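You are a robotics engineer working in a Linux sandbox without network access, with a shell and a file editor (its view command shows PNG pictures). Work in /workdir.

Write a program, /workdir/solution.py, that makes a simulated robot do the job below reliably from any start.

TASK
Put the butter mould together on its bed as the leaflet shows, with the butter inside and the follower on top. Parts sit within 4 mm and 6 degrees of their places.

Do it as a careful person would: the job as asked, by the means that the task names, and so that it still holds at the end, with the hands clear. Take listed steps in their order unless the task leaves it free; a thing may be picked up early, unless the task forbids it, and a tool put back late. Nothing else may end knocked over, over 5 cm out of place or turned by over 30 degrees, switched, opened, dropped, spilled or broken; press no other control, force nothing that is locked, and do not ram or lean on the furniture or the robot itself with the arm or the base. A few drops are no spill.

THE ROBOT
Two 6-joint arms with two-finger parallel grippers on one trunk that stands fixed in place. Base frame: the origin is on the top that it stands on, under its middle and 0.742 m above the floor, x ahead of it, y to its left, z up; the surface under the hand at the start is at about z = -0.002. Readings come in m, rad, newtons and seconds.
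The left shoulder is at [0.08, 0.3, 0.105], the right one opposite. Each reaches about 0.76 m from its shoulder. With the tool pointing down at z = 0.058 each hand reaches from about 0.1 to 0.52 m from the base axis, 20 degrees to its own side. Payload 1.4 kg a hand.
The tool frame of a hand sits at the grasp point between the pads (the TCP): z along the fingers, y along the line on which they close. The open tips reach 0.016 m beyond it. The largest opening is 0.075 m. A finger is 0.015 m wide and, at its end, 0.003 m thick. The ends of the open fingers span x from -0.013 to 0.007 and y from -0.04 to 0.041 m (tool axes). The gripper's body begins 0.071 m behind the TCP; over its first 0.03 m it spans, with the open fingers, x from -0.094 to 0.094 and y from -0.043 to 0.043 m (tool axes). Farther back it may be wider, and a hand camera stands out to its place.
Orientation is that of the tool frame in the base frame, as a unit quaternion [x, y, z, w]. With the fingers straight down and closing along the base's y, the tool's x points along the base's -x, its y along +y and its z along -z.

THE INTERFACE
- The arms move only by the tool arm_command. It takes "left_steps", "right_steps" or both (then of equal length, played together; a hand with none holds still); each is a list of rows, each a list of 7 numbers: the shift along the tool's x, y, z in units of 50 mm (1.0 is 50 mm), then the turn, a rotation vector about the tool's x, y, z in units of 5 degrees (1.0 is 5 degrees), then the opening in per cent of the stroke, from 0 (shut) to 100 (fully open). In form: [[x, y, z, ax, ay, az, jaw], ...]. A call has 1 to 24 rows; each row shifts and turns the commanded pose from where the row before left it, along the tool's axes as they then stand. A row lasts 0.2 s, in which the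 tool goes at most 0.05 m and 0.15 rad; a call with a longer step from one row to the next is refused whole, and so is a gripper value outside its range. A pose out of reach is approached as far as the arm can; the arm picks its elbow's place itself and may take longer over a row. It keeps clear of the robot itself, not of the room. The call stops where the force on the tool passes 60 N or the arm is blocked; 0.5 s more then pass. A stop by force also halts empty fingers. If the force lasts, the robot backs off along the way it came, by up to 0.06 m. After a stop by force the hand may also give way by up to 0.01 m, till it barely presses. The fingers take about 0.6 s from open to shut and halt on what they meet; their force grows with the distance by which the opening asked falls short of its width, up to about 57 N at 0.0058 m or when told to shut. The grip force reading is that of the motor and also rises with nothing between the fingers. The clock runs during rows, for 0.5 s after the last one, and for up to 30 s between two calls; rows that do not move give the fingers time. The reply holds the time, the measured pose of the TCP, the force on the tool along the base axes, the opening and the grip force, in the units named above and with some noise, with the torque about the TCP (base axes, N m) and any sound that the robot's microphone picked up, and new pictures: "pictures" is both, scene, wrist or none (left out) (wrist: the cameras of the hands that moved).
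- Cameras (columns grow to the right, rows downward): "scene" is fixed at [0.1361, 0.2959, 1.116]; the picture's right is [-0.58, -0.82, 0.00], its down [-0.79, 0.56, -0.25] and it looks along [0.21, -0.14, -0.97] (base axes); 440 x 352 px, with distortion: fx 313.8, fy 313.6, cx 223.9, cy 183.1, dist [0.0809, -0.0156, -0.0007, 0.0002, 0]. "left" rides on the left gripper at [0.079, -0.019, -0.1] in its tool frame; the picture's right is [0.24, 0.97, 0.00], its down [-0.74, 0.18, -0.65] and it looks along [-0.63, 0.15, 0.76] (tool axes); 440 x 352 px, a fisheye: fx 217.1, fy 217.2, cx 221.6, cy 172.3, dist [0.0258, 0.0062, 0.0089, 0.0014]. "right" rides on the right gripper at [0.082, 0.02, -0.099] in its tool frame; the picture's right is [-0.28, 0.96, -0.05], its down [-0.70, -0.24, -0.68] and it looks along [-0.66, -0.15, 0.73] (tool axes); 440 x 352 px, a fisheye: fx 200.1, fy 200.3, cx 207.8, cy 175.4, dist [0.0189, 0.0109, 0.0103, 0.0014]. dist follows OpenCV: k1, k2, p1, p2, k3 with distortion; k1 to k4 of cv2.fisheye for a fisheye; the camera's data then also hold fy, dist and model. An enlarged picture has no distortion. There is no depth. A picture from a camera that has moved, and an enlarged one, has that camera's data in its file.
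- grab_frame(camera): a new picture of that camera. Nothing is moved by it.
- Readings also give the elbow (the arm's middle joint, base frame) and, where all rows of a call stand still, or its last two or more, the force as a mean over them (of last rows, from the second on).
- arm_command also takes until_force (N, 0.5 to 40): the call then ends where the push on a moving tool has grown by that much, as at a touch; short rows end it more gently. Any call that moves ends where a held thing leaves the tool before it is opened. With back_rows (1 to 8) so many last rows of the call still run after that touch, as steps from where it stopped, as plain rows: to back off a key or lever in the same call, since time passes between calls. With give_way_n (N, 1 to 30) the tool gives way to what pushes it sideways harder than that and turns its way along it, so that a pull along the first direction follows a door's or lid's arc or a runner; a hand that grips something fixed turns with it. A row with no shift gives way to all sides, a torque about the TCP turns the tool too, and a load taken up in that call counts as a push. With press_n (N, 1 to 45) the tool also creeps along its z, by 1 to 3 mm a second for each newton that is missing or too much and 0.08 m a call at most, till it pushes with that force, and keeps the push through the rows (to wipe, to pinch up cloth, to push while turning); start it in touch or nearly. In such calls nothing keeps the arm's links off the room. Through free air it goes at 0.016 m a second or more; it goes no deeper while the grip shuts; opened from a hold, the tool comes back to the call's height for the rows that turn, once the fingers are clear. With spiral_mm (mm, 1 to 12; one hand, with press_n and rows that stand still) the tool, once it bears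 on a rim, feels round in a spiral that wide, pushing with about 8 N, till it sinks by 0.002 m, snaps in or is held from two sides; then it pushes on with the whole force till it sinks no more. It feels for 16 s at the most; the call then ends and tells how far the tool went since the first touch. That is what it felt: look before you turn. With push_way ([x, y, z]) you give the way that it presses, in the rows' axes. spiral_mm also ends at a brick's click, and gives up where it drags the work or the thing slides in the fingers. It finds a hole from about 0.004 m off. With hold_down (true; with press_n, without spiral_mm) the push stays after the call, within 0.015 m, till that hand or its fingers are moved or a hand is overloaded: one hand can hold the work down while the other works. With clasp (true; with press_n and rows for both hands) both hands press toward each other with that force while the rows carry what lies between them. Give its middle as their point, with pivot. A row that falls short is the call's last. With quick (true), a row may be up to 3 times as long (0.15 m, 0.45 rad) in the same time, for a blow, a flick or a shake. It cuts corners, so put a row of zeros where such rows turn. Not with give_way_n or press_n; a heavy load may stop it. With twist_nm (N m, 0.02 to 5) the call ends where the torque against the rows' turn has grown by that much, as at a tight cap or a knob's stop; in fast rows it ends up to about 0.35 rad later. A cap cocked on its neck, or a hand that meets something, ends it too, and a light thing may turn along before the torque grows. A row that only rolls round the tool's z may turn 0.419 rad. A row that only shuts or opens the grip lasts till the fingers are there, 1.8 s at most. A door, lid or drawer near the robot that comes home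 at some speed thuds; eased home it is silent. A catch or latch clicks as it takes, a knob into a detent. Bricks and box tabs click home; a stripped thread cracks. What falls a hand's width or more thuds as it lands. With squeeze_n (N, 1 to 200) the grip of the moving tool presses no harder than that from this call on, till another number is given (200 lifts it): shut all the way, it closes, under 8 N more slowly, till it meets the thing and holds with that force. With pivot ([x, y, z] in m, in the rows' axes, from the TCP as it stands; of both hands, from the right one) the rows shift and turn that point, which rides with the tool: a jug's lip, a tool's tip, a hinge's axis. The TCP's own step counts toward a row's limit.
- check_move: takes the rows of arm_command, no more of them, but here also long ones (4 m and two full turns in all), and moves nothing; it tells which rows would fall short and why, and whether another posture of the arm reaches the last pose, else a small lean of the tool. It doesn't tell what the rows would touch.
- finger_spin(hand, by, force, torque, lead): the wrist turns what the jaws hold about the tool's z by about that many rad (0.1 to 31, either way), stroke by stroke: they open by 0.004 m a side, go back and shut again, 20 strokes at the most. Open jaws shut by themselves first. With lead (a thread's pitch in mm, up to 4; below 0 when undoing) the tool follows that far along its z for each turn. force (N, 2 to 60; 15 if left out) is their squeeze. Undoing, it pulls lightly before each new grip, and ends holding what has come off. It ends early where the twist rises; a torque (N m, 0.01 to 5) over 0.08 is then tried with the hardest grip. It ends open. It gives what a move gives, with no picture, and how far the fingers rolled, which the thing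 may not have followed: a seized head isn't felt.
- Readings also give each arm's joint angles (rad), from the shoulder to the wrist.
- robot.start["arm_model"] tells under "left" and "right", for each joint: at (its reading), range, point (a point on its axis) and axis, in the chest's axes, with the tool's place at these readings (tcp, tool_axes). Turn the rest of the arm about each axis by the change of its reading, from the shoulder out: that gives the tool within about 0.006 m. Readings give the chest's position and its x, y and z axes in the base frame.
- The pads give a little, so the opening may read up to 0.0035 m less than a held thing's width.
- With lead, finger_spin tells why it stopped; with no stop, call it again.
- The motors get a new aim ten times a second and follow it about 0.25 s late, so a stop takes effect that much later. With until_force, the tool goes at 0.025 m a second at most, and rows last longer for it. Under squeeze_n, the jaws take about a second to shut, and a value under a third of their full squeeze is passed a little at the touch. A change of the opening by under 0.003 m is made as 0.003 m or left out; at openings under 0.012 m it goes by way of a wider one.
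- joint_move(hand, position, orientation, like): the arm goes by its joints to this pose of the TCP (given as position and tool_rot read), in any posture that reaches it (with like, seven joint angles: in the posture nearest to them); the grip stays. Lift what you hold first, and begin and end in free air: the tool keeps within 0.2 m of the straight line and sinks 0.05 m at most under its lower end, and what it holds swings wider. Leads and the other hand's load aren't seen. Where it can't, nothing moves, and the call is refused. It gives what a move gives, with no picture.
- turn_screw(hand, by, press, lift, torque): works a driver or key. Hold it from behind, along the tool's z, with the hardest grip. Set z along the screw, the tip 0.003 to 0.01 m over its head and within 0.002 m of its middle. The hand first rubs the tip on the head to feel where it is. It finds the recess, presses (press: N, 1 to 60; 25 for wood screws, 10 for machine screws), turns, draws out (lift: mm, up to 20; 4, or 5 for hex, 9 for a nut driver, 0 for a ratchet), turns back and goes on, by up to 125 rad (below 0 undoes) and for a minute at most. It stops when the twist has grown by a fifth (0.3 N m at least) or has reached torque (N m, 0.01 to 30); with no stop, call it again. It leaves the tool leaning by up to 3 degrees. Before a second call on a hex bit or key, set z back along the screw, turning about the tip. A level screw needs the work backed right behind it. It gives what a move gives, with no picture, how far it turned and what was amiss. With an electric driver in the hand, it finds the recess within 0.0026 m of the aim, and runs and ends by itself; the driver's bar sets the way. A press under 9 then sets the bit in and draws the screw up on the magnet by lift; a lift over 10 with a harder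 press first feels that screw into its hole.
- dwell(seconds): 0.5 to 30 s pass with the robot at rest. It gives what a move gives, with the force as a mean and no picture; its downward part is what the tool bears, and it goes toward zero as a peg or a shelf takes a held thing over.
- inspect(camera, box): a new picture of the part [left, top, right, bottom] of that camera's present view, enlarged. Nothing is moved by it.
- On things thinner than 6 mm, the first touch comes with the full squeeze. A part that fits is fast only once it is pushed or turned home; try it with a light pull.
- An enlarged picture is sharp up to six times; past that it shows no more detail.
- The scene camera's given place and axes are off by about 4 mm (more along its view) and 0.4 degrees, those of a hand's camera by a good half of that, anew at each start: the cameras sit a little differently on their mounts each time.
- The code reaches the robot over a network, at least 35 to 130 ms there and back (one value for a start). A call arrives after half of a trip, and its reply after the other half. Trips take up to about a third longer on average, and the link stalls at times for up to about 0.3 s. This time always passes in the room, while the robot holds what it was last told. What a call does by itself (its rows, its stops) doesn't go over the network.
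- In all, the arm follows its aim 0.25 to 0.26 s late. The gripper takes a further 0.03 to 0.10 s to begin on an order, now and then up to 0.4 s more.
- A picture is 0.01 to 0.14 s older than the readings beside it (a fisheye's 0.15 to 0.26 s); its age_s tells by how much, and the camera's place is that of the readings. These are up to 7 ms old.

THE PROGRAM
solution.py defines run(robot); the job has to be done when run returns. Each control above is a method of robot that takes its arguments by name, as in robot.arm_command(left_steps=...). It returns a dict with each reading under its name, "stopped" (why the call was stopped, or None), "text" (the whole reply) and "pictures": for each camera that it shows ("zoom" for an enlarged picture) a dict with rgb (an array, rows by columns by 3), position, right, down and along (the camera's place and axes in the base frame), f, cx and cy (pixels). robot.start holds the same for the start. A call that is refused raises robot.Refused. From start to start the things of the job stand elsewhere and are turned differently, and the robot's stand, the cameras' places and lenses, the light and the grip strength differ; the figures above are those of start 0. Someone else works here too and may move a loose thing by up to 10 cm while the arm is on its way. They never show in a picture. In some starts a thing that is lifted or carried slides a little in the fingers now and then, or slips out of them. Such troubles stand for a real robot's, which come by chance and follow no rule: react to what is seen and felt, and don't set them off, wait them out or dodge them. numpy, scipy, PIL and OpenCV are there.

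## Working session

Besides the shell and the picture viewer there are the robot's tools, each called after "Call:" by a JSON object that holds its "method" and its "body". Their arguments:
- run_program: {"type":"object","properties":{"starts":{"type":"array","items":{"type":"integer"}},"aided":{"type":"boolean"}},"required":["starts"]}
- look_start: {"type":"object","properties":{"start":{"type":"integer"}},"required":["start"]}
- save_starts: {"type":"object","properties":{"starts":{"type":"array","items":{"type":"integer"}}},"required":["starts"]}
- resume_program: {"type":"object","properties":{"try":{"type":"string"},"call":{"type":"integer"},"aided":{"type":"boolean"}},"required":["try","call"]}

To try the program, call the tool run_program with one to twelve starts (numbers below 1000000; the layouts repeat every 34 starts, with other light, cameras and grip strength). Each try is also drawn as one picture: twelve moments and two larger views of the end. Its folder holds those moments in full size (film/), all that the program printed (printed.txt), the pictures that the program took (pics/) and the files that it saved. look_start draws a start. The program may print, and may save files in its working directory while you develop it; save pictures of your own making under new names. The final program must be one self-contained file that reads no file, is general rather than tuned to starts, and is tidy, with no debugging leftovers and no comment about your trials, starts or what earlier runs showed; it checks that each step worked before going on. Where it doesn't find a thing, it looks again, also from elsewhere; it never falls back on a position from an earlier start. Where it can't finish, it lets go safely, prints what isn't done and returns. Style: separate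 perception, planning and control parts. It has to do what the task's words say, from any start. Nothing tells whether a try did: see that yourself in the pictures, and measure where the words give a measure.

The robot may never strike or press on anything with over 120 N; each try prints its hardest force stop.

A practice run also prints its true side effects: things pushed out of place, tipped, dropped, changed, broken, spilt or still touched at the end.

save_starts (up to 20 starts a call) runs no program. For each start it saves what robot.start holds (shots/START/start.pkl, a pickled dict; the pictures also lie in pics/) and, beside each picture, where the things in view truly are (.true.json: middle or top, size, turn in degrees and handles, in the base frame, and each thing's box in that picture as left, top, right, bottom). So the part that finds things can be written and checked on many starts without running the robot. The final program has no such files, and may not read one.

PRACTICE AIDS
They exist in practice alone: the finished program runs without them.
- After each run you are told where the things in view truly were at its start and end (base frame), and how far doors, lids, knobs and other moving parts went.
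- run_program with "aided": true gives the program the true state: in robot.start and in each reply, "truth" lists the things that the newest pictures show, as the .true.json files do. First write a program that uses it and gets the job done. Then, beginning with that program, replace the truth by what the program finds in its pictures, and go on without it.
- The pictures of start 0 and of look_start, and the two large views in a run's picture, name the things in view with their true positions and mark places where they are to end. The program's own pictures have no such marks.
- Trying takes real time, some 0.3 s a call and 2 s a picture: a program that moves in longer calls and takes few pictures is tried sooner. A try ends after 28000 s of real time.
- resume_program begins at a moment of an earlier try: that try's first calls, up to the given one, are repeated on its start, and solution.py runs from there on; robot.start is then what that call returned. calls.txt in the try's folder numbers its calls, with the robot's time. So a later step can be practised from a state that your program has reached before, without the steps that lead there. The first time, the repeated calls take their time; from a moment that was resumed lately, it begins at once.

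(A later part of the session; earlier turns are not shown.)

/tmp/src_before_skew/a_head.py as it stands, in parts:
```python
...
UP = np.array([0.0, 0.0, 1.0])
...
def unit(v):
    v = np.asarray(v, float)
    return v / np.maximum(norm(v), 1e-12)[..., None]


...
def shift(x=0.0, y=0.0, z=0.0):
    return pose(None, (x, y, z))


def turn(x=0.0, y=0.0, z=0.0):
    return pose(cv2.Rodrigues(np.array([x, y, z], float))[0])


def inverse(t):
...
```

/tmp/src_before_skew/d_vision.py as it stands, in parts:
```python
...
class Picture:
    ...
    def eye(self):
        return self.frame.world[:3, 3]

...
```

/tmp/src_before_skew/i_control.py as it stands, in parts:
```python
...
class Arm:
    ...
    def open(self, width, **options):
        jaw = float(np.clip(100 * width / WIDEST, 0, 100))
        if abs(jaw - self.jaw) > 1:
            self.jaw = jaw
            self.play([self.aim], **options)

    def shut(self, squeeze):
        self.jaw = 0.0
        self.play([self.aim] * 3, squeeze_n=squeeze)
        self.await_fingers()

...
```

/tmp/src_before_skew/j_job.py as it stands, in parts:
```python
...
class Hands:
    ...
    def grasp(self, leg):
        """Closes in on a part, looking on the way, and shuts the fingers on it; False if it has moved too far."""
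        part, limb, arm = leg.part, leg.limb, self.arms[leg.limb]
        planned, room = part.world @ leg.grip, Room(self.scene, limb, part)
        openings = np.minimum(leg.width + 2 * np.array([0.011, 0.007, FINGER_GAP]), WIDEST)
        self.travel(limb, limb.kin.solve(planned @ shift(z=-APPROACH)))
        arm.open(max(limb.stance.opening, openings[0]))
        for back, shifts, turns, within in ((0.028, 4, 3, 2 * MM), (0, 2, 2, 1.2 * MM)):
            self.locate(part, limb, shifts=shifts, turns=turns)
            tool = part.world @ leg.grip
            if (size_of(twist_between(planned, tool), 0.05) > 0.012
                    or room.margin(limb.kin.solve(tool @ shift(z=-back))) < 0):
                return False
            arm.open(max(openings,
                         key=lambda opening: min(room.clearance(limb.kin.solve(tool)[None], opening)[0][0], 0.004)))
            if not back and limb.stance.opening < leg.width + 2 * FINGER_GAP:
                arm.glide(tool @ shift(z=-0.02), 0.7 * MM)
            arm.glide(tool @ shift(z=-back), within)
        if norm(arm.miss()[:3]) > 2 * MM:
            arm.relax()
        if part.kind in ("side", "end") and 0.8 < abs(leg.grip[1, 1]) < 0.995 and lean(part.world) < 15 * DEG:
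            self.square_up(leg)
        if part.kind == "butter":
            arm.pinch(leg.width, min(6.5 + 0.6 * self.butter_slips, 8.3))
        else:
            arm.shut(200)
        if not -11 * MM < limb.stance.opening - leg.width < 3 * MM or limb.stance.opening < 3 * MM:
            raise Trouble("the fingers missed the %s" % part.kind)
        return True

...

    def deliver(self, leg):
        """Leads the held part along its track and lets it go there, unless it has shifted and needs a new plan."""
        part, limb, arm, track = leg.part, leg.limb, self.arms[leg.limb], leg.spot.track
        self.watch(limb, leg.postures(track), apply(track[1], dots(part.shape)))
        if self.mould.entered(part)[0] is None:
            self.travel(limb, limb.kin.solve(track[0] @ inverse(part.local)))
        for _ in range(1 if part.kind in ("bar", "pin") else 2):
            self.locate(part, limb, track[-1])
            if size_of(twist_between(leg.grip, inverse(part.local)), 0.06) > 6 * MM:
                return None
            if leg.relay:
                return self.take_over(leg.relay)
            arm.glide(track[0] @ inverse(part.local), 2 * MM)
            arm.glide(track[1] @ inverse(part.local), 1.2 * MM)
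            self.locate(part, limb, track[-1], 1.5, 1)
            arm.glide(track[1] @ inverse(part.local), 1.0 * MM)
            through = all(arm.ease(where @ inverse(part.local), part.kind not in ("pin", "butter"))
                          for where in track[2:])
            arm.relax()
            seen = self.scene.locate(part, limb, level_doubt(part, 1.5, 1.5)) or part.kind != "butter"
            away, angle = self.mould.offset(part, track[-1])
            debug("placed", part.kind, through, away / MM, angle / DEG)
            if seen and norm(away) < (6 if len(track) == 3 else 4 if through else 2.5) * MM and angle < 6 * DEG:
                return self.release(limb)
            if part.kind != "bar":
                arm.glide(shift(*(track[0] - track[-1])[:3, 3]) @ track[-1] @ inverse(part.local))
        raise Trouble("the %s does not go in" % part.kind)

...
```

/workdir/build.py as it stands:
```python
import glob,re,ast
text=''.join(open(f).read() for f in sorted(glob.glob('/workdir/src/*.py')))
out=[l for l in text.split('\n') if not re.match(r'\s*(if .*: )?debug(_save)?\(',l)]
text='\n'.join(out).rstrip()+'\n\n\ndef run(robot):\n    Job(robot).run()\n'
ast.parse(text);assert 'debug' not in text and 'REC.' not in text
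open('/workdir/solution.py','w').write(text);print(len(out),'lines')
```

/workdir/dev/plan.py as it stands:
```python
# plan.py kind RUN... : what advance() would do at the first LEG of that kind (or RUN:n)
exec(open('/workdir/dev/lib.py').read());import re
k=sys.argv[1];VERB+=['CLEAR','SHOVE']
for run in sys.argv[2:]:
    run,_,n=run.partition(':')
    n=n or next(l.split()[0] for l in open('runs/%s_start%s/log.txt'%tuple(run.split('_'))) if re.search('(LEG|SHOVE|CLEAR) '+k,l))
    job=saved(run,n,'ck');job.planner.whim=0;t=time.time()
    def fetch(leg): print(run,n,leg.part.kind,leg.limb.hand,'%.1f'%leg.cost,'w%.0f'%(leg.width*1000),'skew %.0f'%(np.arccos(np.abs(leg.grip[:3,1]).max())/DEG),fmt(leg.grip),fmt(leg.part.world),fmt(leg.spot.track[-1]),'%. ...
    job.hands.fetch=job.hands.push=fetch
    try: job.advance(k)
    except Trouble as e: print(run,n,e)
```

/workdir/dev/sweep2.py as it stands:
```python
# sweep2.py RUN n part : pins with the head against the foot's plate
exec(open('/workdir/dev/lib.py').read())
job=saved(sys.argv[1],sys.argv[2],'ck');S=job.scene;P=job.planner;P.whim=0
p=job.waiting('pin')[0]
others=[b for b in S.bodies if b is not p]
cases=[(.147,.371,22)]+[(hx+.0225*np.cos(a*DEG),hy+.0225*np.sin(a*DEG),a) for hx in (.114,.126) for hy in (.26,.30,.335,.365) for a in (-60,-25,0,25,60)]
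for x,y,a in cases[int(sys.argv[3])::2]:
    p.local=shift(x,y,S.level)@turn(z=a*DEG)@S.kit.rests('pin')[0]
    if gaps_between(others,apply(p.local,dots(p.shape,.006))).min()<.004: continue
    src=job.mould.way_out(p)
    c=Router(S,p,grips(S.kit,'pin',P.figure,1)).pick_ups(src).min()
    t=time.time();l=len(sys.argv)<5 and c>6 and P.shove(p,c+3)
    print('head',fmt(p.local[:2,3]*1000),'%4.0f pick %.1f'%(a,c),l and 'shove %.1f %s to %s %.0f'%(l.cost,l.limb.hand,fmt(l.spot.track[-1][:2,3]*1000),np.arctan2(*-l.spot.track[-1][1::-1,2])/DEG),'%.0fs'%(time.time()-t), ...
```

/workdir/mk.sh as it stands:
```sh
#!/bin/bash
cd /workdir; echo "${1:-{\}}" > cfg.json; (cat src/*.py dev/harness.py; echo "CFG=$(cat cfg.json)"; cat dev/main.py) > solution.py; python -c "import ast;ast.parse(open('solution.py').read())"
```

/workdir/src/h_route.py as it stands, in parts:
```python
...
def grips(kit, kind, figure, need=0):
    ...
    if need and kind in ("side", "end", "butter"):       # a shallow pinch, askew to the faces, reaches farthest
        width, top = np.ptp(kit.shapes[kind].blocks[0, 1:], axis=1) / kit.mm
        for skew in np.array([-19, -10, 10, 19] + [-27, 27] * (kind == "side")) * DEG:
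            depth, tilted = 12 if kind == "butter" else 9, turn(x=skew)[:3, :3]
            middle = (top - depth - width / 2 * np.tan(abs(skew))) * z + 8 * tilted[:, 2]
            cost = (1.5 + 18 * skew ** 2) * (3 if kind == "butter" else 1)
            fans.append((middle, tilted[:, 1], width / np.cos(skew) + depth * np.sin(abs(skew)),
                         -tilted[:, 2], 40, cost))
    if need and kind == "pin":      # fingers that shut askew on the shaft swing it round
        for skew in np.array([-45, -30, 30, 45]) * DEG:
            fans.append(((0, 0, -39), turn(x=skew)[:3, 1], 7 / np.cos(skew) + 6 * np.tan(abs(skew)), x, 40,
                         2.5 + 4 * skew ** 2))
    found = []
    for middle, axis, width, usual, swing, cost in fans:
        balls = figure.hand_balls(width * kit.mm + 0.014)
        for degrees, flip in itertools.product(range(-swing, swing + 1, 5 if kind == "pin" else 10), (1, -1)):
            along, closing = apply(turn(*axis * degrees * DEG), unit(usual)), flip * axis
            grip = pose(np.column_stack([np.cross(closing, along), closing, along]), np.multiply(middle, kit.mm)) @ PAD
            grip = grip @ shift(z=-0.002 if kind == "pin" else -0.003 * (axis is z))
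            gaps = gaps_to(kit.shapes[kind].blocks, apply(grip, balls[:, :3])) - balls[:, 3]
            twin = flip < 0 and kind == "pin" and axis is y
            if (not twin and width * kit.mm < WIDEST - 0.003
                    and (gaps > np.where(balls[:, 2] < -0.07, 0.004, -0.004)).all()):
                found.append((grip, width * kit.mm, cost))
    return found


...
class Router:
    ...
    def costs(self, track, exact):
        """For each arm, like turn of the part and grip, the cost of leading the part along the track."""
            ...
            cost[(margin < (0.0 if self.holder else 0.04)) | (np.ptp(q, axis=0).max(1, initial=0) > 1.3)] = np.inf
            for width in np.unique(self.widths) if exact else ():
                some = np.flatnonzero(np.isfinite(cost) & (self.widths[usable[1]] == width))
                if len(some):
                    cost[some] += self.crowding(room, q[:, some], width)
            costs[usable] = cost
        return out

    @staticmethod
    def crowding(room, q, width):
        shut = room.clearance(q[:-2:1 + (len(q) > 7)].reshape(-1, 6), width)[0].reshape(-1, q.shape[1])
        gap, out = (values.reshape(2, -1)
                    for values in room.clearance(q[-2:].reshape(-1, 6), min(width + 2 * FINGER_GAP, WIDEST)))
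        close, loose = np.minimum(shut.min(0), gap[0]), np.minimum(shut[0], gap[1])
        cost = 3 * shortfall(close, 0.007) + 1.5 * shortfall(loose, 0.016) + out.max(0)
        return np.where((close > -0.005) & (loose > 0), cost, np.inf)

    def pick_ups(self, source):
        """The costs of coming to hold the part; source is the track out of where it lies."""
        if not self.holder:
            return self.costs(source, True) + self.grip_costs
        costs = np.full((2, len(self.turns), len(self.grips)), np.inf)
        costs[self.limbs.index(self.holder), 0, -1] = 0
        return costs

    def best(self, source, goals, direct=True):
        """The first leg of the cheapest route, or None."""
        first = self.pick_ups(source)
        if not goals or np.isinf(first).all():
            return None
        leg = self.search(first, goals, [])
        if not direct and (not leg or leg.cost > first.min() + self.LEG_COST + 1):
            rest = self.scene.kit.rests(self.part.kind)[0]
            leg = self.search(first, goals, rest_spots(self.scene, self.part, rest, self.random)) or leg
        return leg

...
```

```bash
cd /workdir && python - <<'EOF'
f='src/h_route.py';s=open(f).read()
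s=s.replace('twin = flip < 0 and kind == "pin" and axis is y\n','twin = flip < 0 and kind == "pin" and not usual[0]\n')
open(f,'w').write(s)
EOF
for s in 0 1; do OMP_NUM_THREADS=1 timeout 560 python dev/sweep2.py 080_638 649 $s x > /tmp/sw$s.txt 2>&1 & done; wait; cat /tmp/sw?.txt | sort | cut -d' ' -f2- | sed 's/False 0s//' > /tmp/both.txt
sed -i 's/if need and kind == "pin":      #/if 0 and need and kind == "pin":      #/' src/h_route.py
for s in 0 1; do OMP_NUM_THREADS=1 timeout 560 python dev/sweep2.py 080_638 649 $s x > /tmp/sw$s.txt 2>&1 & done; wait; cat /tmp/sw?.txt | sort | sed 's/.*pick//;s/False 0s//' > /tmp/one.txt
sed -i 's/if 0 and need and/if need and/' src/h_route.py; paste /tmp/both.txt /tmp/one.txt; grep -n "def take" -B2 -A32 src/f_scene.py;  grep -n "def locate" -A75 src/f_scene.py
```

```text
[113.45 260.00]    0 pick 9.3 	 inf 
[113.45 300.00]    0 pick 8.9 	 inf 
[113.45 335.00]    0 pick 8.7 	 9.0 
[113.45 365.00]    0 pick 6.9 	 6.9 
[113.50 259.77]   25 pick 7.3 	 inf 
[113.50 260.23]  -25 pick inf 	 inf 
[113.50 299.77]   25 pick 6.5 	 inf 
[113.50 300.23]  -25 pick inf 	 inf 
[113.50 334.77]   25 pick 6.5 	 12.8 
[113.50 335.23]  -25 pick 9.4 	 9.4 
[113.50 364.77]   25 pick 6.6 	 7.8 
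[113.50 365.23]  -25 pick 5.5 	 5.5 
[113.73 259.52]   60 pick 9.3 	 9.3 
[113.73 260.48]  -60 pick 8.7 	 8.7 
[113.73 299.52]   60 pick 8.6 	 8.6 
[113.73 300.48]  -60 pick inf 	 inf 
[113.73 334.52]   60 pick 7.3 	 7.3 
[113.73 335.48]  -60 pick inf 	 inf 
[113.73 364.52]   60 pick 5.6 	 5.6 
[113.73 365.48]  -60 pick 9.9 	 9.9 
[125.45 260.00]    0 pick 8.6 	 inf 
[125.45 300.00]    0 pick 8.6 	 inf 
[125.45 335.00]    0 pick 8.6 	 10.2 
[125.45 365.00]    0 pick 5.2 	 5.2 
[125.50 259.77]   25 pick 6.4 	 inf 
[125.50 260.23]  -25 pick inf 	 inf 
[125.50 299.77]   25 pick 6.4 	 inf 
[125.50 300.23]  -25 pick inf 	 inf 
[125.50 334.77]   25 pick 6.5 	 11.7 
[125.50 335.23]  -25 pick 9.0 	 9.0 
[125.50 364.77]   25 pick 5.0 	 5.0 
[125.50 365.23]  -25 pick 4.4 	 4.4 
[125.63 362.37]   22 pick 5.6 	 5.6 
[125.73 259.52]   60 pick 5.8 	 5.8 
[125.73 260.48]  -60 pick 11.4 	 inf 
[125.73 299.52]   60 pick 4.7 	 4.7 
[125.73 300.48]  -60 pick 15.4 	 inf 
[125.73 334.52]   60 pick 4.2 	 4.2 
[125.73 335.48]  -60 pick 8.1 	 8.1 
[125.73 364.52]   60 pick 3.0 	 3.0 
[125.73 365.48]  -60 pick 7.1 	 7.1 
57-        return apply(self.held.local, dots(self.held.shape)) if self.held else None
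58-
59:    def take(self, part):
60-        part.attach(self.stance)
61-        self.held, self.load, self.width = part, Kit.MASSES[part.kind] * (part.shape.mm / MM) ** 3, self.stance.opening
62-
63-    def still_holds(self):
64-        return self.stance.opening > max(0.35 * self.width, 2.5 * MM)
65-
66-    def let_go(self):
67-        if self.held:
68-            self.held.attach(None)
69-        self.held, self.load = None, 0.0
70-
71-    def reading_for(self, tool):
72-        """What the motors will read when the tool is truly at this pose."""
73-        read = tool
74-        for _ in range(3):
75-            read = tool @ inverse(nudged(np.eye(4), self.calibration.error(read, self.load)[0]))
76-        return read
77-
78-
79-class Cameras:
80-    """Takes pictures and gives each its place."""
81-
82-    def __init__(self, robot, limbs):
83-        self.robot, self.limbs, self.stand = robot, limbs, robot_stand()
84-        self.fixed = Frame(Picture.placed(robot.start["pictures"]["scene"]))
85-        self.fixed.doubt = spread((3, 3, 6), 0.35)
86-        self.lenses = {name: Picture(data, None) for name, data in robot.start["pictures"].items()}
87-
88-    def frame(self, name):
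89-        return self.fixed if name == "scene" else self.limbs[name].stance.camera
90-
91-    def solids(self, name):
475:    def locate(self, body, limb, doubt, site=None):
476-        """Measures a thing, lying or held, against the hand and a site; False if it is not about there."""
477-        if body.kind == "butter":
478-            body.shape = (self.kit.pinched_butter if body.parent and abs(body.local[1, 1]) > 0.7
479-                          else self.kit.shapes["butter"])
480-        points = body.shape.corners + np.sign(body.shape.corners - body.shape.centre) * 6 * MM
481-        points = np.concatenate([apply(where, points) for where in (body.world, site) if where is not None])
482-        pictures = [self.balance(self.cameras.whole(limb.hand))] + self.cameras.close_ups(points)
483-        debug_save("look", (self, body, limb, doubt, pictures), self.kit)
484-        found = self.measure(body, limb, doubt, pictures)
485-        if self.reconsider(body, pictures):
486-            found = self.measure(body, limb, level_doubt(body, 2, 2), pictures)
487-        joined = any(gaps_between([body], end.centre[None])[0] < 0.04 for end in self.of_kind("end"))
488-        if found and body.kind == "side" and site is None and not joined:
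489-            self.face(body, pictures)
490-        return found
491-
492-    def measure(self, body, limb, doubt, pictures):
493-        stance, wide, held = limb.stance, pictures[0], body is limb.held
494-        marks = sorted([mark for mark in self.marks() if mark is not body],
495-                       key=lambda mark: norm(mark.centre - body.centre) - mark.shape.radius)
496-        marks = [mark for mark in marks if wide.shows(wide.project(apply(mark.world, mark.shape.corners))).any()][:7]
497-        sighted, prior = self.aim(wide, marks + [body] * (not held))
498-        free = {picture.mover: picture.mover.doubt + spread(0.3, 0.02) for picture in pictures}
499-        free.update({mark: mark.doubt for mark in marks if mark is not self.bed})
500-        free.update({stance: prior, body: doubt})
501-        fit = Fit(pictures, [body] + marks, self.bodies, free)
502-        stance.local = sighted
503-        Fit(pictures, [body], self.bodies, {body: doubt}).search(800).search()
504-        fit.resume().refine((3.0, 2.0, 1.0))
505-        strays = [mark for mark in marks
506-                  if mark is not self.bed and fit.support(mark)[0] < 0.24 and fit.support(mark)[1] > 50]
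507-        debug("marks", *["%s:%.2f/%d" % (m.kind[:3], *fit.support(m)) for m in marks])
508-        if strays:
509-            fit.bodies = [other for other in fit.bodies if other not in strays]
510-            fit.refine((3.0, 1.0))
511-        support, count = fit.support(body)
512-        colour, share, tints = colour_match(wide, body, [other for other in self.bodies if other is not body])
513-        debug("look", body.kind, "held" * held, len(pictures), support, count, colour, share, "all", fit.support()[0], "body", md(twist_between(fit.first[fit.frames.index(body)], body.local)), "hand", md(twist_between(fit.first[fit.frames.index(stance)], stance.local)))
514-        if count < 25 or support + 0.5 * share * min(colour - 0.2, 0) < 0.23 or not held and self.buried(body) > 0.5:
515-            fit.undo()
516-            return False
517-        if support > 0.33 and share > 0.6:
518-            body.shape.hue.learn(tints)
519-        for frame, first in zip(fit.frames, fit.first):
520-            if frame is stance or frame is body.parent:
521-                self.trust(fit, frame)
522-            elif frame is body or frame in fit.bodies and fit.support(frame)[1] > 80:
523-                frame.doubt, frame.misses = fit.covariance(frame) + level_doubt(frame, 0.4, 0.2), 0
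524-            else:
525-                frame.local = first
526-        for mark in strays:
527-            self.follow(mark, pictures)
528-        return True
529-
530-    def buried(self, body):
531-        """The share of a thing that seems to lie inside the table or other things."""
532-        points = apply(body.world, dots(body.shape, 0.006))
533-        inside = gaps_between([mark for mark in self.marks() if mark is not body], points) < -3 * MM
534-        return np.mean(inside | (points[:, 2] < self.level - 6 * MM))
535-
536-    def follow(self, mark, pictures):
537-        """Finds a thing again that has shifted a little, or else counts it as missed."""
538-        if self.reconsider(mark, pictures):
539-            return True
540-        doubt = level_doubt(mark, (8, 8, 1), (1, 1, 6)) + spread(0, (10 * (mark.kind in ("side", "end")), 0, 0))
541-        fit = Fit(pictures, [mark], self.bodies, {mark: doubt}).search(800).search().refine()
542-        support, count = fit.support()
543-        debug("follow", mark.kind, support, count, md(twist_between(fit.first[0], mark.local)))
544-        if support > 0.38 and count > 80:
545-            mark.doubt, mark.misses = level_doubt(mark, 2, 1), 0
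546-        else:
547-            fit.undo()
548-            mark.misses += 1
549-        return mark.misses == 0
550-
```

```bash
cd /workdir && python - <<'EOF'
f='src/h_route.py';s=open(f).read()
s=s.replace('''7 / np.cos(skew) + 6 * np.tan(abs(skew)), x, 40,
                         2.5 + 4 * skew ** 2))''','''7 / np.cos(skew) + 8 * np.tan(abs(skew)), x, 40,
                         3.5 + 4 * skew ** 2))''')
open(f,'w').write(s)
f='src/j_job.py';s=open(f).read()
s=s.replace('''            arm.shut(200)
        if not -11''','''            arm.shut(200)
        if part.kind == "pin" and 0.1 < abs(leg.grip[2, 1]) < 0.9:
            self.swing_round(leg)
        if not -11''')
s=s.replace('''    def deliver(self, leg):''','''    def swing_round(self, leg):
        """Takes a pin to have swung square to fingers that have shut askew on its shaft."""
        part, closing = leg.part, leg.grip[:3, 1]
        hub = shift(z=leg.grip[:3, 3] @ closing / closing[2])
        part.local = part.local @ hub @ turn(*unit(np.cross(closing, UP)) * np.arcsin(closing[2])) @ inverse(hub)
        leg.width = np.ptp(part.shape.blocks[-1, 1])

    def deliver(self, leg):''').replace("    def swing_round(self, leg):","    @staticmethod\n    def swing_round(leg):")
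open(f,'w').write(s)
EOF
cat dev/main.py dev/harness.py; cat dev/h_drop.py; python dev/plan.py pin 080_638:649
```

```text
def report(job):
    S=job.scene;o=[]
    for p in S.bodies:
        seat,out=job.mould.entered(p)
        if seat is not None: a,g=job.mould.offset(p,seat);o.append('%s %.1f/%.1f'%(p.kind[:3],norm(a)/MM,g/DEG))
    debug('END',S.bed.local,S.kit.scale,*o)
def run(robot):
    global REC
    cfg=CFG
    REC=robot=Rec(robot)
    try:
        if cfg.get('resume'):
            job=restore(glob.glob('/workdir/'+cfg['resume'])[0]);REC.n=int(cfg['resume'][-8:-4])
        else:
            job=Job(robot)
            if not cfg.get("nosurvey"): job.hands.survey()
        if cfg.get('hook'): exec(open('/workdir/dev/'+cfg['hook']).read(),dict(globals(),job=job,cfg=cfg))
        for _ in range(cfg.get('steps',job.MOST_STEPS)):
            debug_save('ck',job,job.scene.kit)
            if cfg.get('until')=='survey' and not (job.scene.missing() and job.looks>0): break
            if cfg.get('until','survey')!='survey' and cfg['until'] not in job.mould.undone(): break
            if REC.n>cfg.get('cap',2200): debug('FAIL','cap');break
            if not job.attempt(): break
    except Exception as e:
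        debug('FAIL',traceback.format_exc());print(REC.n,repr(e))
    json.dump(REC.truths,open('truth.json','w'))
    job.finish()
    if job.scene.bed: report(job)
    debug('TIME','real %.0f wait %.0f sim %.0f'%(time.time()-REC.t0,REC.wait,REC.t))

# ---------------- dev harness ----------------
import glob, pickle, time, os, json, io, traceback, zlib
np.set_printoptions(precision=2,suppress=True,linewidth=200)
_KITS={}
class _P(pickle.Pickler):
    def persistent_id(s,o):
        if isinstance(o,type) and globals().get(o.__name__) is o and o.__name__ not in('Rotation','ConvexHull'): return ('cls',o.__name__)
        if isinstance(o,Rec): return ('robot',)
        if s.kit is not None:
            if o is s.kit: return ('kit',float(o.scale))
            if isinstance(o,Shape):
                for k,v in s.kit.shapes.items():
                    if v is o: return ('shape',float(s.kit.scale),k)
    def reducer_override(s,o):
        if isinstance(o,Picture):
            d={k:v for k,v in o.__dict__.items() if k not in('smooth','ground')}
            return (_PicMaker,(),d)
        return NotImplemented
class _PicMaker:
    def __setstate__(s,d):
        s.__dict__.update(d);s.smooth=cv2.GaussianBlur(s.rgb.astype(np.uint16)<<8,(0,0),0.7);s.__class__=Picture
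class _U(pickle.Unpickler):
    def persistent_load(s,p):
        if p[0]=='cls': return globals()[p[1]]
        if p[0]=='robot': return REC
        if p[1] not in _KITS: _KITS[p[1]]=Kit(p[1])
        return _KITS[p[1]] if p[0]=='kit' else _KITS[p[1]].shapes[p[2]]
def save(path,o,kit=None):
    b=io.BytesIO();p=_P(b);p.kit=kit;p.dump(o);open(path,'wb').write(zlib.compress(b.getvalue(),1))
Job.stage=None;Hands.butter_slips=0;Hands.butter_lack=0.0;Limb.setbacks=[];Scene.facings={};Kinematics.offsets=np.zeros(6);Shape.hue=Hue(WHITE)
def restore(path):
    o=_U(io.BytesIO(zlib.decompress(open(path,'rb').read()))).load();S=o[0] if isinstance(o,tuple) else getattr(o,'scene',None)
    if isinstance(S,Scene):
        for a,b in zip(S.cameras.stand,robot_stand()): a.shape=b.shape
    return o
class Rec:
    def __init__(s,robot,n=0):
        s.r=robot;s.start=robot.start;s.Refused=robot.Refused;s.n=n;s.t=robot.start.get('time',0);s.t0=time.time();s.log=open('log.txt','w',buffering=1);s.truths=[(0,robot.start.get('truth'))];s.k=0;s.wait=0
    def __getattr__(s,name):
        f=getattr(s.r,name)
        def call(**k):
            t=time.time();r=f(**k);s.n+=1;s.wait+=time.time()-t;s.t=r.get('time',s.t);s.last=r
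            if r.get('truth'): s.truths.append((s.n,r['truth']))
            if r.get('stopped'): debug('STOPPED',r['stopped'])
            if name=='arm_command' and any(w in r['text'] for w in ('short','reach','clear')): debug('TEXT',*[l for l in r['text'].split('\n') if any(w in l for w in ('short','reach','clear'))])
            for key in r:
                if 'sound' in key and r[key]: debug('SOUND',r[key])
            return r
        return call
REC=None;VERB=[];QUIET={'ev','seek','leaf','top'}
def fmt(x):
    if isinstance(x,(float,np.floating)): return '%.2f'%x
    if isinstance(x,np.ndarray) and x.shape==(4,4): return '<%s>'%' '.join('%.1f'%v for v in [*x[:3,3]/MM,*rotvec(x)/DEG])
    if isinstance(x,(np.ndarray,tuple,list)): return '['+' '.join(fmt(v) for v in x)+']'
    return str(x)
def md(t): return np.asarray(t)/np.array([MM]*3+[DEG]*3)
def debug(tag,*a):
    if REC is None:
        if tag in VERB or 'all' in VERB: print(tag,*map(fmt,a))
    elif tag not in QUIET: print(REC.n,'%.0f'%(time.time()-REC.t0),tag,*map(fmt,a),file=REC.log)
def debug_save(tag,o,kit):
    if REC is not None: save('%s_%04d.pkl'%(tag,REC.n),o,kit)
def _cal_state(s,d):
    s.__dict__.update(d)
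    if 'lessons' in d: return
    s.lessons={};k=0
    for i,((q,lin,*_),rows) in enumerate(zip(d['seen'],d['rows'])):
        v=d['values'][k:k+len(rows)];k+=len(rows);read=s.kin.forward(q);J=s.kin.jacobian(q)
        unitp=J*np.array([0,1,1.5,4,4,4])*2*DEG*(read[2,:3]@J[:3]);load=(lin[:,12:18]*unitp).sum()/(unitp**2).sum()
        u,R=s.features(read,load)
        if len(rows): s.lessons[i]=np.column_stack([R[:len(rows),:6],rows@R[:,6:],v-rows@u])
    s.digest()
Calibration.__setstate__=_cal_state
todo=list(cfg.get('drop','side end bar pin butter follower').split());rng=np.random.default_rng(int(os.getcwd().split('start')[-1])+cfg.get('seed',0));orig=Arm.travel
def travel(self,path,pace=1.0):
    p=self.limb.held
    if p and p.kind in todo:
        todo.remove(p.kind);orig(self,path[:int(rng.uniform(15,42))],pace);debug('DROP',p.kind,p.world)
        self.open(WIDEST);self.play([self.aim]*3);self.shut(200);raise Trouble('dev drop')
    orig(self,path,pace)
Arm.travel=travel
080_638 649 pin left 14.0 w7 skew 30 <5.0 8.7 -25.2 44.2 -76.5 48.2> <131.1 335.6 6.5 14.2 -83.8 -8.7> <220.0 1.5 6.9 74.9 74.9 116.7> 68s
```

```bash
cd /workdir && cat > dev/tilt.py <<'EOF'
import glob,re,numpy as np
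from scipy.spatial.transform import Rotation as R
def P(s):
    v=np.array(s.split(),float);T=np.eye(4);T[:3,3]=v[:3];T[:3,:3]=R.from_rotvec(np.radians(v[3:])).as_matrix();return T
rows=[]
for f in sorted(glob.glob('/workdir/runs/0[3-9]*/log.txt')):
    L=open(f).read().split('\n')
    for i,l in enumerate(L):
        if ' LEG pin' not in l: continue
        g,w,_=map(P,re.findall('<(.*?)>',l))
        if abs(w[2,2])>.3 or w[2,3]>25: continue
        t=w@g;mid=(g@[-1,0,10,1])[2];out='?';sh=None
        for m in L[i+1:]:
            if ' shut ' in m and sh is None: sh=m.split()[3]
            if ' LEG ' in m: out='replan';break
            if 'TROUBLE' in m: out=m.split('TROUBLE')[1];break
            if 'released' in m: out='ok';break
        rows.append((round(mid/8)*8,np.degrees(np.arcsin(abs(t[2,1]))),f.split('/')[-2],l.split()[0],sh,out))
for z in sorted({r[0] for r in rows}):
    for a in (0,15,30,45,60):
        s=[r for r in rows if r[0]==z and abs(r[1]-a)<7.5 and r[4]]
        if s: print(z,a,len(s),'ok',sum(r[5]=='ok' for r in s),[(r[2][:3]+r[2][9:],r[4],r[5][:22]) for r in s if r[5]!='ok'][:9])
EOF
python dev/tilt.py
```

```text
-40 30 1 ok 0 [('052353', '0.00', ' the fingers missed th')]
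-24 0 2 ok 2 []
-24 15 1 ok 1 []
0 0 117 ok 103 [('030356', '16.30', ' stopped in row 10 (le'), ('030356', '16.30', ' stopped in row 11 (ri'), ('046345', '17.00', ' stopped in row 20 (ri'), ('052345', '17.00', ' stopped in row 21 (ri'), ('052345', '17.00', ' stopped in row 5 (rig'), ('052366', '17.70', ' stopped in row 15 (le'), ('067510', '16.50', ' stopped in row 5 (lef'), ('067510', '16.50', ' stopped in row 5 (lef'), ('067510', '16.50', ' stopped in row 10 (le')]
0 15 30 ok 26 [('052366', '17.70', ' stopped in row 9 (lef'), ('052379', '16.80', ' stopped in row 18 (ri'), ('052404', '18.00', ' no free way for the r'), ('067529', '15.50', ' stopped in row 5 (lef')]
0 30 7 ok 5 [('046345', '17.00', ' stopped in row 10 (ri'), ('066502', '17.30', ' stopped in row 11 (le')]
0 45 3 ok 1 [('050366', '16.30', ' stopped in row 2 (lef'), ('052366', '0.00', ' the fingers missed th')]
```

```bash
cd /workdir && python - <<'EOF'
f='src/h_route.py';s=open(f).read()
s=s.replace('''            return self.costs(source, True) + self.grip_costs
''','''            return self.costs(source, True) + self.grip_costs + self.canting(source[-1])
''')
s=s.replace('''    def best(self, source, goals, direct=True):''','''    def canting(self, where):
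        """A cost for fingers so canted that the lower one meets the table before it is past a pin's middle."""
        if self.part.kind != "pin" or not self.widths.all():
            return 0
        return 0.5 * (where @ self.turns[:, None] @ self.grips)[..., 2, 1] ** 4 / self.widths

    def best(self, source, goals, direct=True):''')
open(f,'w').write(s)
EOF
V=route python dev/plan.py pin 080_638:649; ./mk.sh '{"resume":"runs/080_start638/ck_0649.pkl","steps":3}'
```

```text
route pin 15.49 584 53 [[0 136 36] [0 15 3]]
080_638 649 pin left 15.5 w19 skew 45 <9.0 4.2 -43.0 47.1 -60.0 -14.7> <131.1 335.6 6.5 14.2 -83.8 -8.7> <267.7 -76.0 6.9 10.8 -82.0 12.3> 74s
```

Call:
{"method": "resume_program", "body": {"try": "080_start638", "call": 649}}

```text
start 638: the program ran to its end; ended at 806 s after 141 calls; force stops 0; side effects: none; picture: runs/082_start638/film.png
truly, at the start (base frame, m): long mould side middle [0.477, 0.156, 0.04], turned -121.0 degrees; short mould end middle [0.452, 0.239, 0.035], turned 58.0 degrees; tie bar middle [0.266, 0.053, 0.012], turned 44.0 degrees; brass pin middle [0.154, 0.336, 0.007], turned -85.0 degrees; long mould side middle [0.522, 0.128, 0.04], turned -122.0 degrees; short mould end middle [0.391, 0.14, 0.035], turned 58.0 degrees; tie bar middle [0.2, -0.08, 0.012], turned 146.0 degrees; brass pin middle [0.042, 0.128, 0.007], turned -95.0 degrees; butter pat middle [0.565, 0.35, 0.03], turned 67.0 degrees; knobbed follower middle [0.313, 0.481, 0.027], turned 166.0 degrees; buttermilk jug middle [0.257, -0.461, 0.105], turned 120.0 degrees; pin holder middle [0.135, 0.14, 0.016], turned -90.0 degrees; board holder middle [0.472, 0.159, 0.009], turned -122.0 degrees; marble slab middle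 [0.589, 0.415, 0.004], turned -175.0 degrees
truly, at the end (base frame, m): long mould side middle [0.283, 0.285, 0.049], turned -128.0 degrees; short mould end middle [0.351, 0.31, 0.053], turned -38.0 degrees; tie bar middle [0.26, 0.194, 0.059], turned -129.0 degrees; brass pin middle [0.305, 0.156, 0.044], turned 164.0 degrees; long mould side middle [0.344, 0.237, 0.049], turned 52.0 degrees; short mould end middle [0.276, 0.213, 0.053], turned -38.0 degrees; tie bar middle [0.366, 0.33, 0.059], turned -128.0 degrees; brass pin middle [0.042, 0.128, 0.007], turned -95.0 degrees; butter pat middle [0.565, 0.35, 0.03], turned 67.0 degrees; knobbed follower middle [0.313, 0.481, 0.027], turned 166.0 degrees; buttermilk jug middle [0.257, -0.461, 0.105], turned 120.0 degrees; marble slab middle [0.589, 0.415, 0.004], turned -175.0 degrees; board holder middle [0.472, 0.159, 0.009], turned -122.0 degrees; pin holder middle [0.135, 0.14, 0.016], turned -90.0 degrees
Not in place: pin, butter, follower.
```

```bash
cd /workdir; grep -E "LEG|SHOVE|CLEAR|BRING|TROUBLE|shut|look pin|placed|glide" runs/082_start638/log.txt | cut -c1-190 | head -40
```

```text
649 68 LEG pin left 15.49 <9.0 4.2 -43.0 47.1 -60.0 -14.7> <131.1 335.6 6.5 14.2 -83.8 -8.7> <267.7 -76.0 6.9 10.8 -82.0 12.3>
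656 99 look pin  3 0.61 382 0.62 1.00 all 0.59 body [0.48 -0.13 -0.02 1.07 2.89 -0.06] hand [-0.44 -0.15 0.35 -0.08 -0.04 -0.00]
658 102 glide [0.85 -0.21 -0.66 0.19 -0.08 0.23] [0.30 -0.08 -0.23 0.07 -0.03 0.08] [0.00 -1.50 0.60]
661 104 look pin  3 0.63 391 0.88 1.00 all 0.58 body [0.15 0.16 -0.26 0.07 0.03 -0.14] hand [-0.16 -0.42 0.08 0.03 -0.01 0.00]
666 110 glide [-0.84 -0.57 -4.12 -0.21 0.37 -0.01] [-4.78 -4.15 -8.00 -0.23 0.75 0.27] [3.70 6.40 16.20]
669 114 shut 6.30 59.70
670 116 glide [-0.70 0.15 -0.27 -0.27 0.40 -0.11] [-0.35 -0.09 -0.48 -0.06 0.16 -0.05] [0.20 -0.10 -1.30]
672 118 look pin held 2 0.68 289 0.70 0.92 all 0.59 body [1.21 0.43 6.26 0.02 2.47 -0.26] hand [-0.13 0.65 0.26 -0.02 0.05 -0.19]
672 123 BRING False 4.92 <16.6 2.7 -49.0 5.7 -72.2 8.4> <207.7 -16.0 6.9 10.8 -82.0 12.3>
679 141 look pin held 4 0.69 572 0.74 0.92 all 0.63 body [-0.19 0.41 -0.00 -0.41 -0.24 0.05] hand [-1.03 0.57 -0.58 -0.00 -0.04 -0.13]
680 143 glide [0.04 -0.55 -0.18 -0.10 0.08 0.07] [0.02 -0.19 -0.06 -0.04 0.03 0.02] [0.00 0.20 -1.00]
681 145 glide [0.68 -0.12 0.36 -0.19 -0.17 0.03] [0.25 -0.23 0.06 -0.10 -0.03 0.03] [-1.30 0.60 -0.50]
685 148 look pin held 4 0.62 581 0.79 0.92 all 0.62 body [-0.24 0.03 -0.00 -0.03 -0.11 -0.01] hand [-0.15 -0.38 0.13 0.06 0.02 0.08]
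686 150 glide [0.55 -0.44 -0.10 -0.19 -0.07 -0.03] [0.45 -0.39 0.03 -0.17 -0.06 0.02] [-0.90 0.80 -0.70]
695 160 look pin held 4 0.61 570 0.80 0.92 all 0.62 body [-0.04 0.39 0.01 -0.51 -0.04 0.02] hand [-0.09 0.12 0.75 -0.08 0.07 0.11]
695 160 placed pin True [0.26 -0.50 0.62] 0.54
697 163 glide [0.07 0.09 0.47 -0.12 0.04 -0.09] [0.17 -0.04 0.02 -0.04 0.02 -0.03] [0.00 -0.40 -0.60]
701 166 look pin  4 0.59 703 0.84 1.00 all 0.60 body [-0.32 0.42 -0.15 -0.41 0.34 -0.01] hand [0.65 -0.62 0.80 0.03 0.02 0.26]
701 167 LEG pin right 2.27 <8.6 0.0 5.1 -0.0 -115.0 -0.0> <207.2 -16.0 6.9 10.1 -81.8 11.5> <306.8 157.1 93.2 0.3 1.5 -53.0>
709 182 look pin  4 0.58 551 0.61 1.00 all 0.57 body [0.00 0.13 -0.08 0.01 -0.07 -0.85] hand [-0.89 0.19 0.72 0.05 0.01 0.07]
711 184 glide [-0.64 -1.52 -0.79 -0.07 -0.22 0.16] [-0.33 -0.79 -0.41 -0.04 -0.12 0.08] [-1.30 0.00 0.60]
715 187 look pin  4 0.58 550 0.66 1.00 all 0.56 body [-0.25 -0.28 -0.09 -0.01 0.04 -0.17] hand [0.83 0.68 0.37 0.06 0.09 -0.16]
716 189 glide [0.47 0.67 0.20 0.24 -0.01 0.19] [-0.17 -0.56 -0.34 0.05 -0.12 0.15] [-0.30 -0.70 -0.20]
718 191 shut 17.70 59.90
719 193 glide [-0.51 -0.89 -1.16 -0.55 0.02 -0.06] [-0.39 -0.95 -0.86 -0.19 -0.11 0.12] [-0.40 0.10 -0.10]
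723 196 look pin held 4 0.66 407 0.63 0.97 all 0.57 body [0.18 0.05 0.45 0.20 -0.04 0.05] hand [0.04 0.53 -0.18 -0.02 -0.04 -0.16]
723 197 BRING False 2.18 <7.8 -0.1 4.9 -1.6 -114.7 -1.0> <306.8 157.1 93.2 0.3 1.5 -53.0>
729 211 look pin held 4 0.58 458 0.39 0.97 all 0.53 body [0.01 -0.08 0.14 -0.26 0.12 -0.01] hand [-0.73 -0.45 -0.49 -0.05 0.10 0.14]
730 217 glide [0.29 -0.04 -1.82 -0.11 0.02 -0.24] [0.15 -0.02 -0.96 -0.06 0.01 -0.13] [-1.20 0.00 -0.70]
733 221 glide [-0.52 -0.24 0.85 -0.17 0.26 0.15] [-0.65 0.45 1.40 0.30 -0.16 0.06] [1.10 0.50 -1.40]
737 225 look pin held 4 0.54 456 0.34 0.97 all 0.52 body [0.02 0.00 0.01 0.11 -0.08 0.05] hand [-0.29 0.21 0.04 0.02 -0.05 -0.00]
742 232 glide [-0.15 -0.17 -1.21 -0.17 0.14 0.02] [-0.99 0.12 -1.08 0.08 0.03 0.03] [0.70 0.10 -0.60]
751 243 look pin held 4 0.55 375 0.37 0.92 all 0.52 body [0.14 0.04 0.14 -0.05 -0.10 0.05] hand [-0.29 -0.11 -0.03 -0.00 0.05 0.06]
751 243 placed pin True [0.26 -0.09 -0.04] 0.39
753 247 glide [-1.19 0.72 0.10 0.01 0.02 -0.13] [-0.51 0.25 -0.14 0.07 0.01 -0.03] [-0.90 0.30 -0.60]
757 251 look pin  4 0.53 395 0.38 0.84 all 0.53 body [0.25 -1.12 0.58 -0.68 0.13 0.23] hand [0.08 -0.84 1.96 0.17 -0.18 -0.10]
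785 286 shut 74.70 0.20
787 288 shut 74.70 0.10
```

```bash
cd /workdir && python build.py && python dev/flake.py; awk 'length>120' solution.py | wc -l; grep -nE "debug|open\(['\"]|truth|pickle" solution.py | head; diff final_069.py.txt solution.py; cp solution.py final_083.py.txt; df -h /workdir | tail -1
```

```text
3300 lines
unused attrs set()
unused defs {'pin', 'follower', 'bar'}
unused globals set()
0
2137a2138,2141
>     if need and kind == "pin":      # fingers that shut askew on the shaft swing it round
>         for skew in np.array([-45, -30, 30, 45]) * DEG:
>             fans.append(((0, 0, -39), turn(x=skew)[:3, 1], 7 / np.cos(skew) + 8 * np.tan(abs(skew)), x, 40,
>                          3.5 + 4 * skew ** 2))
2146c2150
<             twin = flip < 0 and kind == "pin" and axis is y
---
>             twin = flip < 0 and kind == "pin" and not usual[0]
2287c2291
<             return self.costs(source, True) + self.grip_costs
---
>             return self.costs(source, True) + self.grip_costs + self.canting(source[-1])
2291a2296,2301
>     def canting(self, where):
>         """A cost for fingers so canted that the lower one meets the table before it is past a pin's middle."""
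>         if self.part.kind != "pin" or not self.widths.all():
>             return 0
>         return 0.5 * (where @ self.turns[:, None] @ self.grips)[..., 2, 1] ** 4 / self.widths
> 
2621,2627c2631,2637
<         legs = []
<         for after, point, way, track in sorted(found, key=lambda option: option[0])[:8]:
<             leg = self.push(part, point, way, track)
<             if leg and leg.cost + after < worst + 2:
<                 leg.cost += after
<                 legs.append(leg)
<         return self.cheapest(legs)
---
>         best = None
>         for after, point, way, track in sorted(found, key=lambda option: option[0]):
>             bound = best.cost if best else worst + 2
>             leg = after < bound and self.push(part, point, way, track)
>             if leg and leg.cost + after < bound:
>                 best, leg.cost = leg, leg.cost + after
>         return best
2794c2804,2805
<         is still due when they touch, each order is at once followed by a wider one, too near to be carried out.
---
>         is still due when they touch, each order is the widest that still takes them to the goal, and is at once
>         followed by a wider one, too near to be carried out.
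2796c2807
<         span, wanted = width + 4 * MM, 3.3
---
>         span, wanted = width + 6 * MM, 3.3
2800c2811
<             opening, felt = self.feel(goal + np.array([0.25, 1.45, 1.45]) * MM, 4)
---
>             opening, felt = self.feel(goal + np.array([0.44, 1.45, 1.45]) * MM, 4)
2814c2825
<         for step, doubt in ((3.5, 0.16), (-3.5, 0.08), (3.5, 0.04)):
---
>         for step, doubt in ((3.5, 0.16), (-3.5, 0.08), (3.5, 0.04), (-3.5, 0.02)):
2992a3004,3005
>         if part.kind == "pin" and 0.1 < abs(leg.grip[2, 1]) < 0.9:
>             self.swing_round(leg)
3004a3018,3025
> 
>     @staticmethod
>     def swing_round(leg):
>         """Takes a pin to have swung square to fingers that have shut askew on its shaft."""
>         part, closing = leg.part, leg.grip[:3, 1]
>         hub = shift(z=leg.grip[:3, 3] @ closing / closing[2])
>         part.local = part.local @ hub @ turn(*unit(np.cross(closing, UP)) * np.arcsin(closing[2])) @ inverse(hub)
>         leg.width = np.ptp(part.shape.blocks[-1, 1])
/dev/vda        252G   29G   53G  36% /
```

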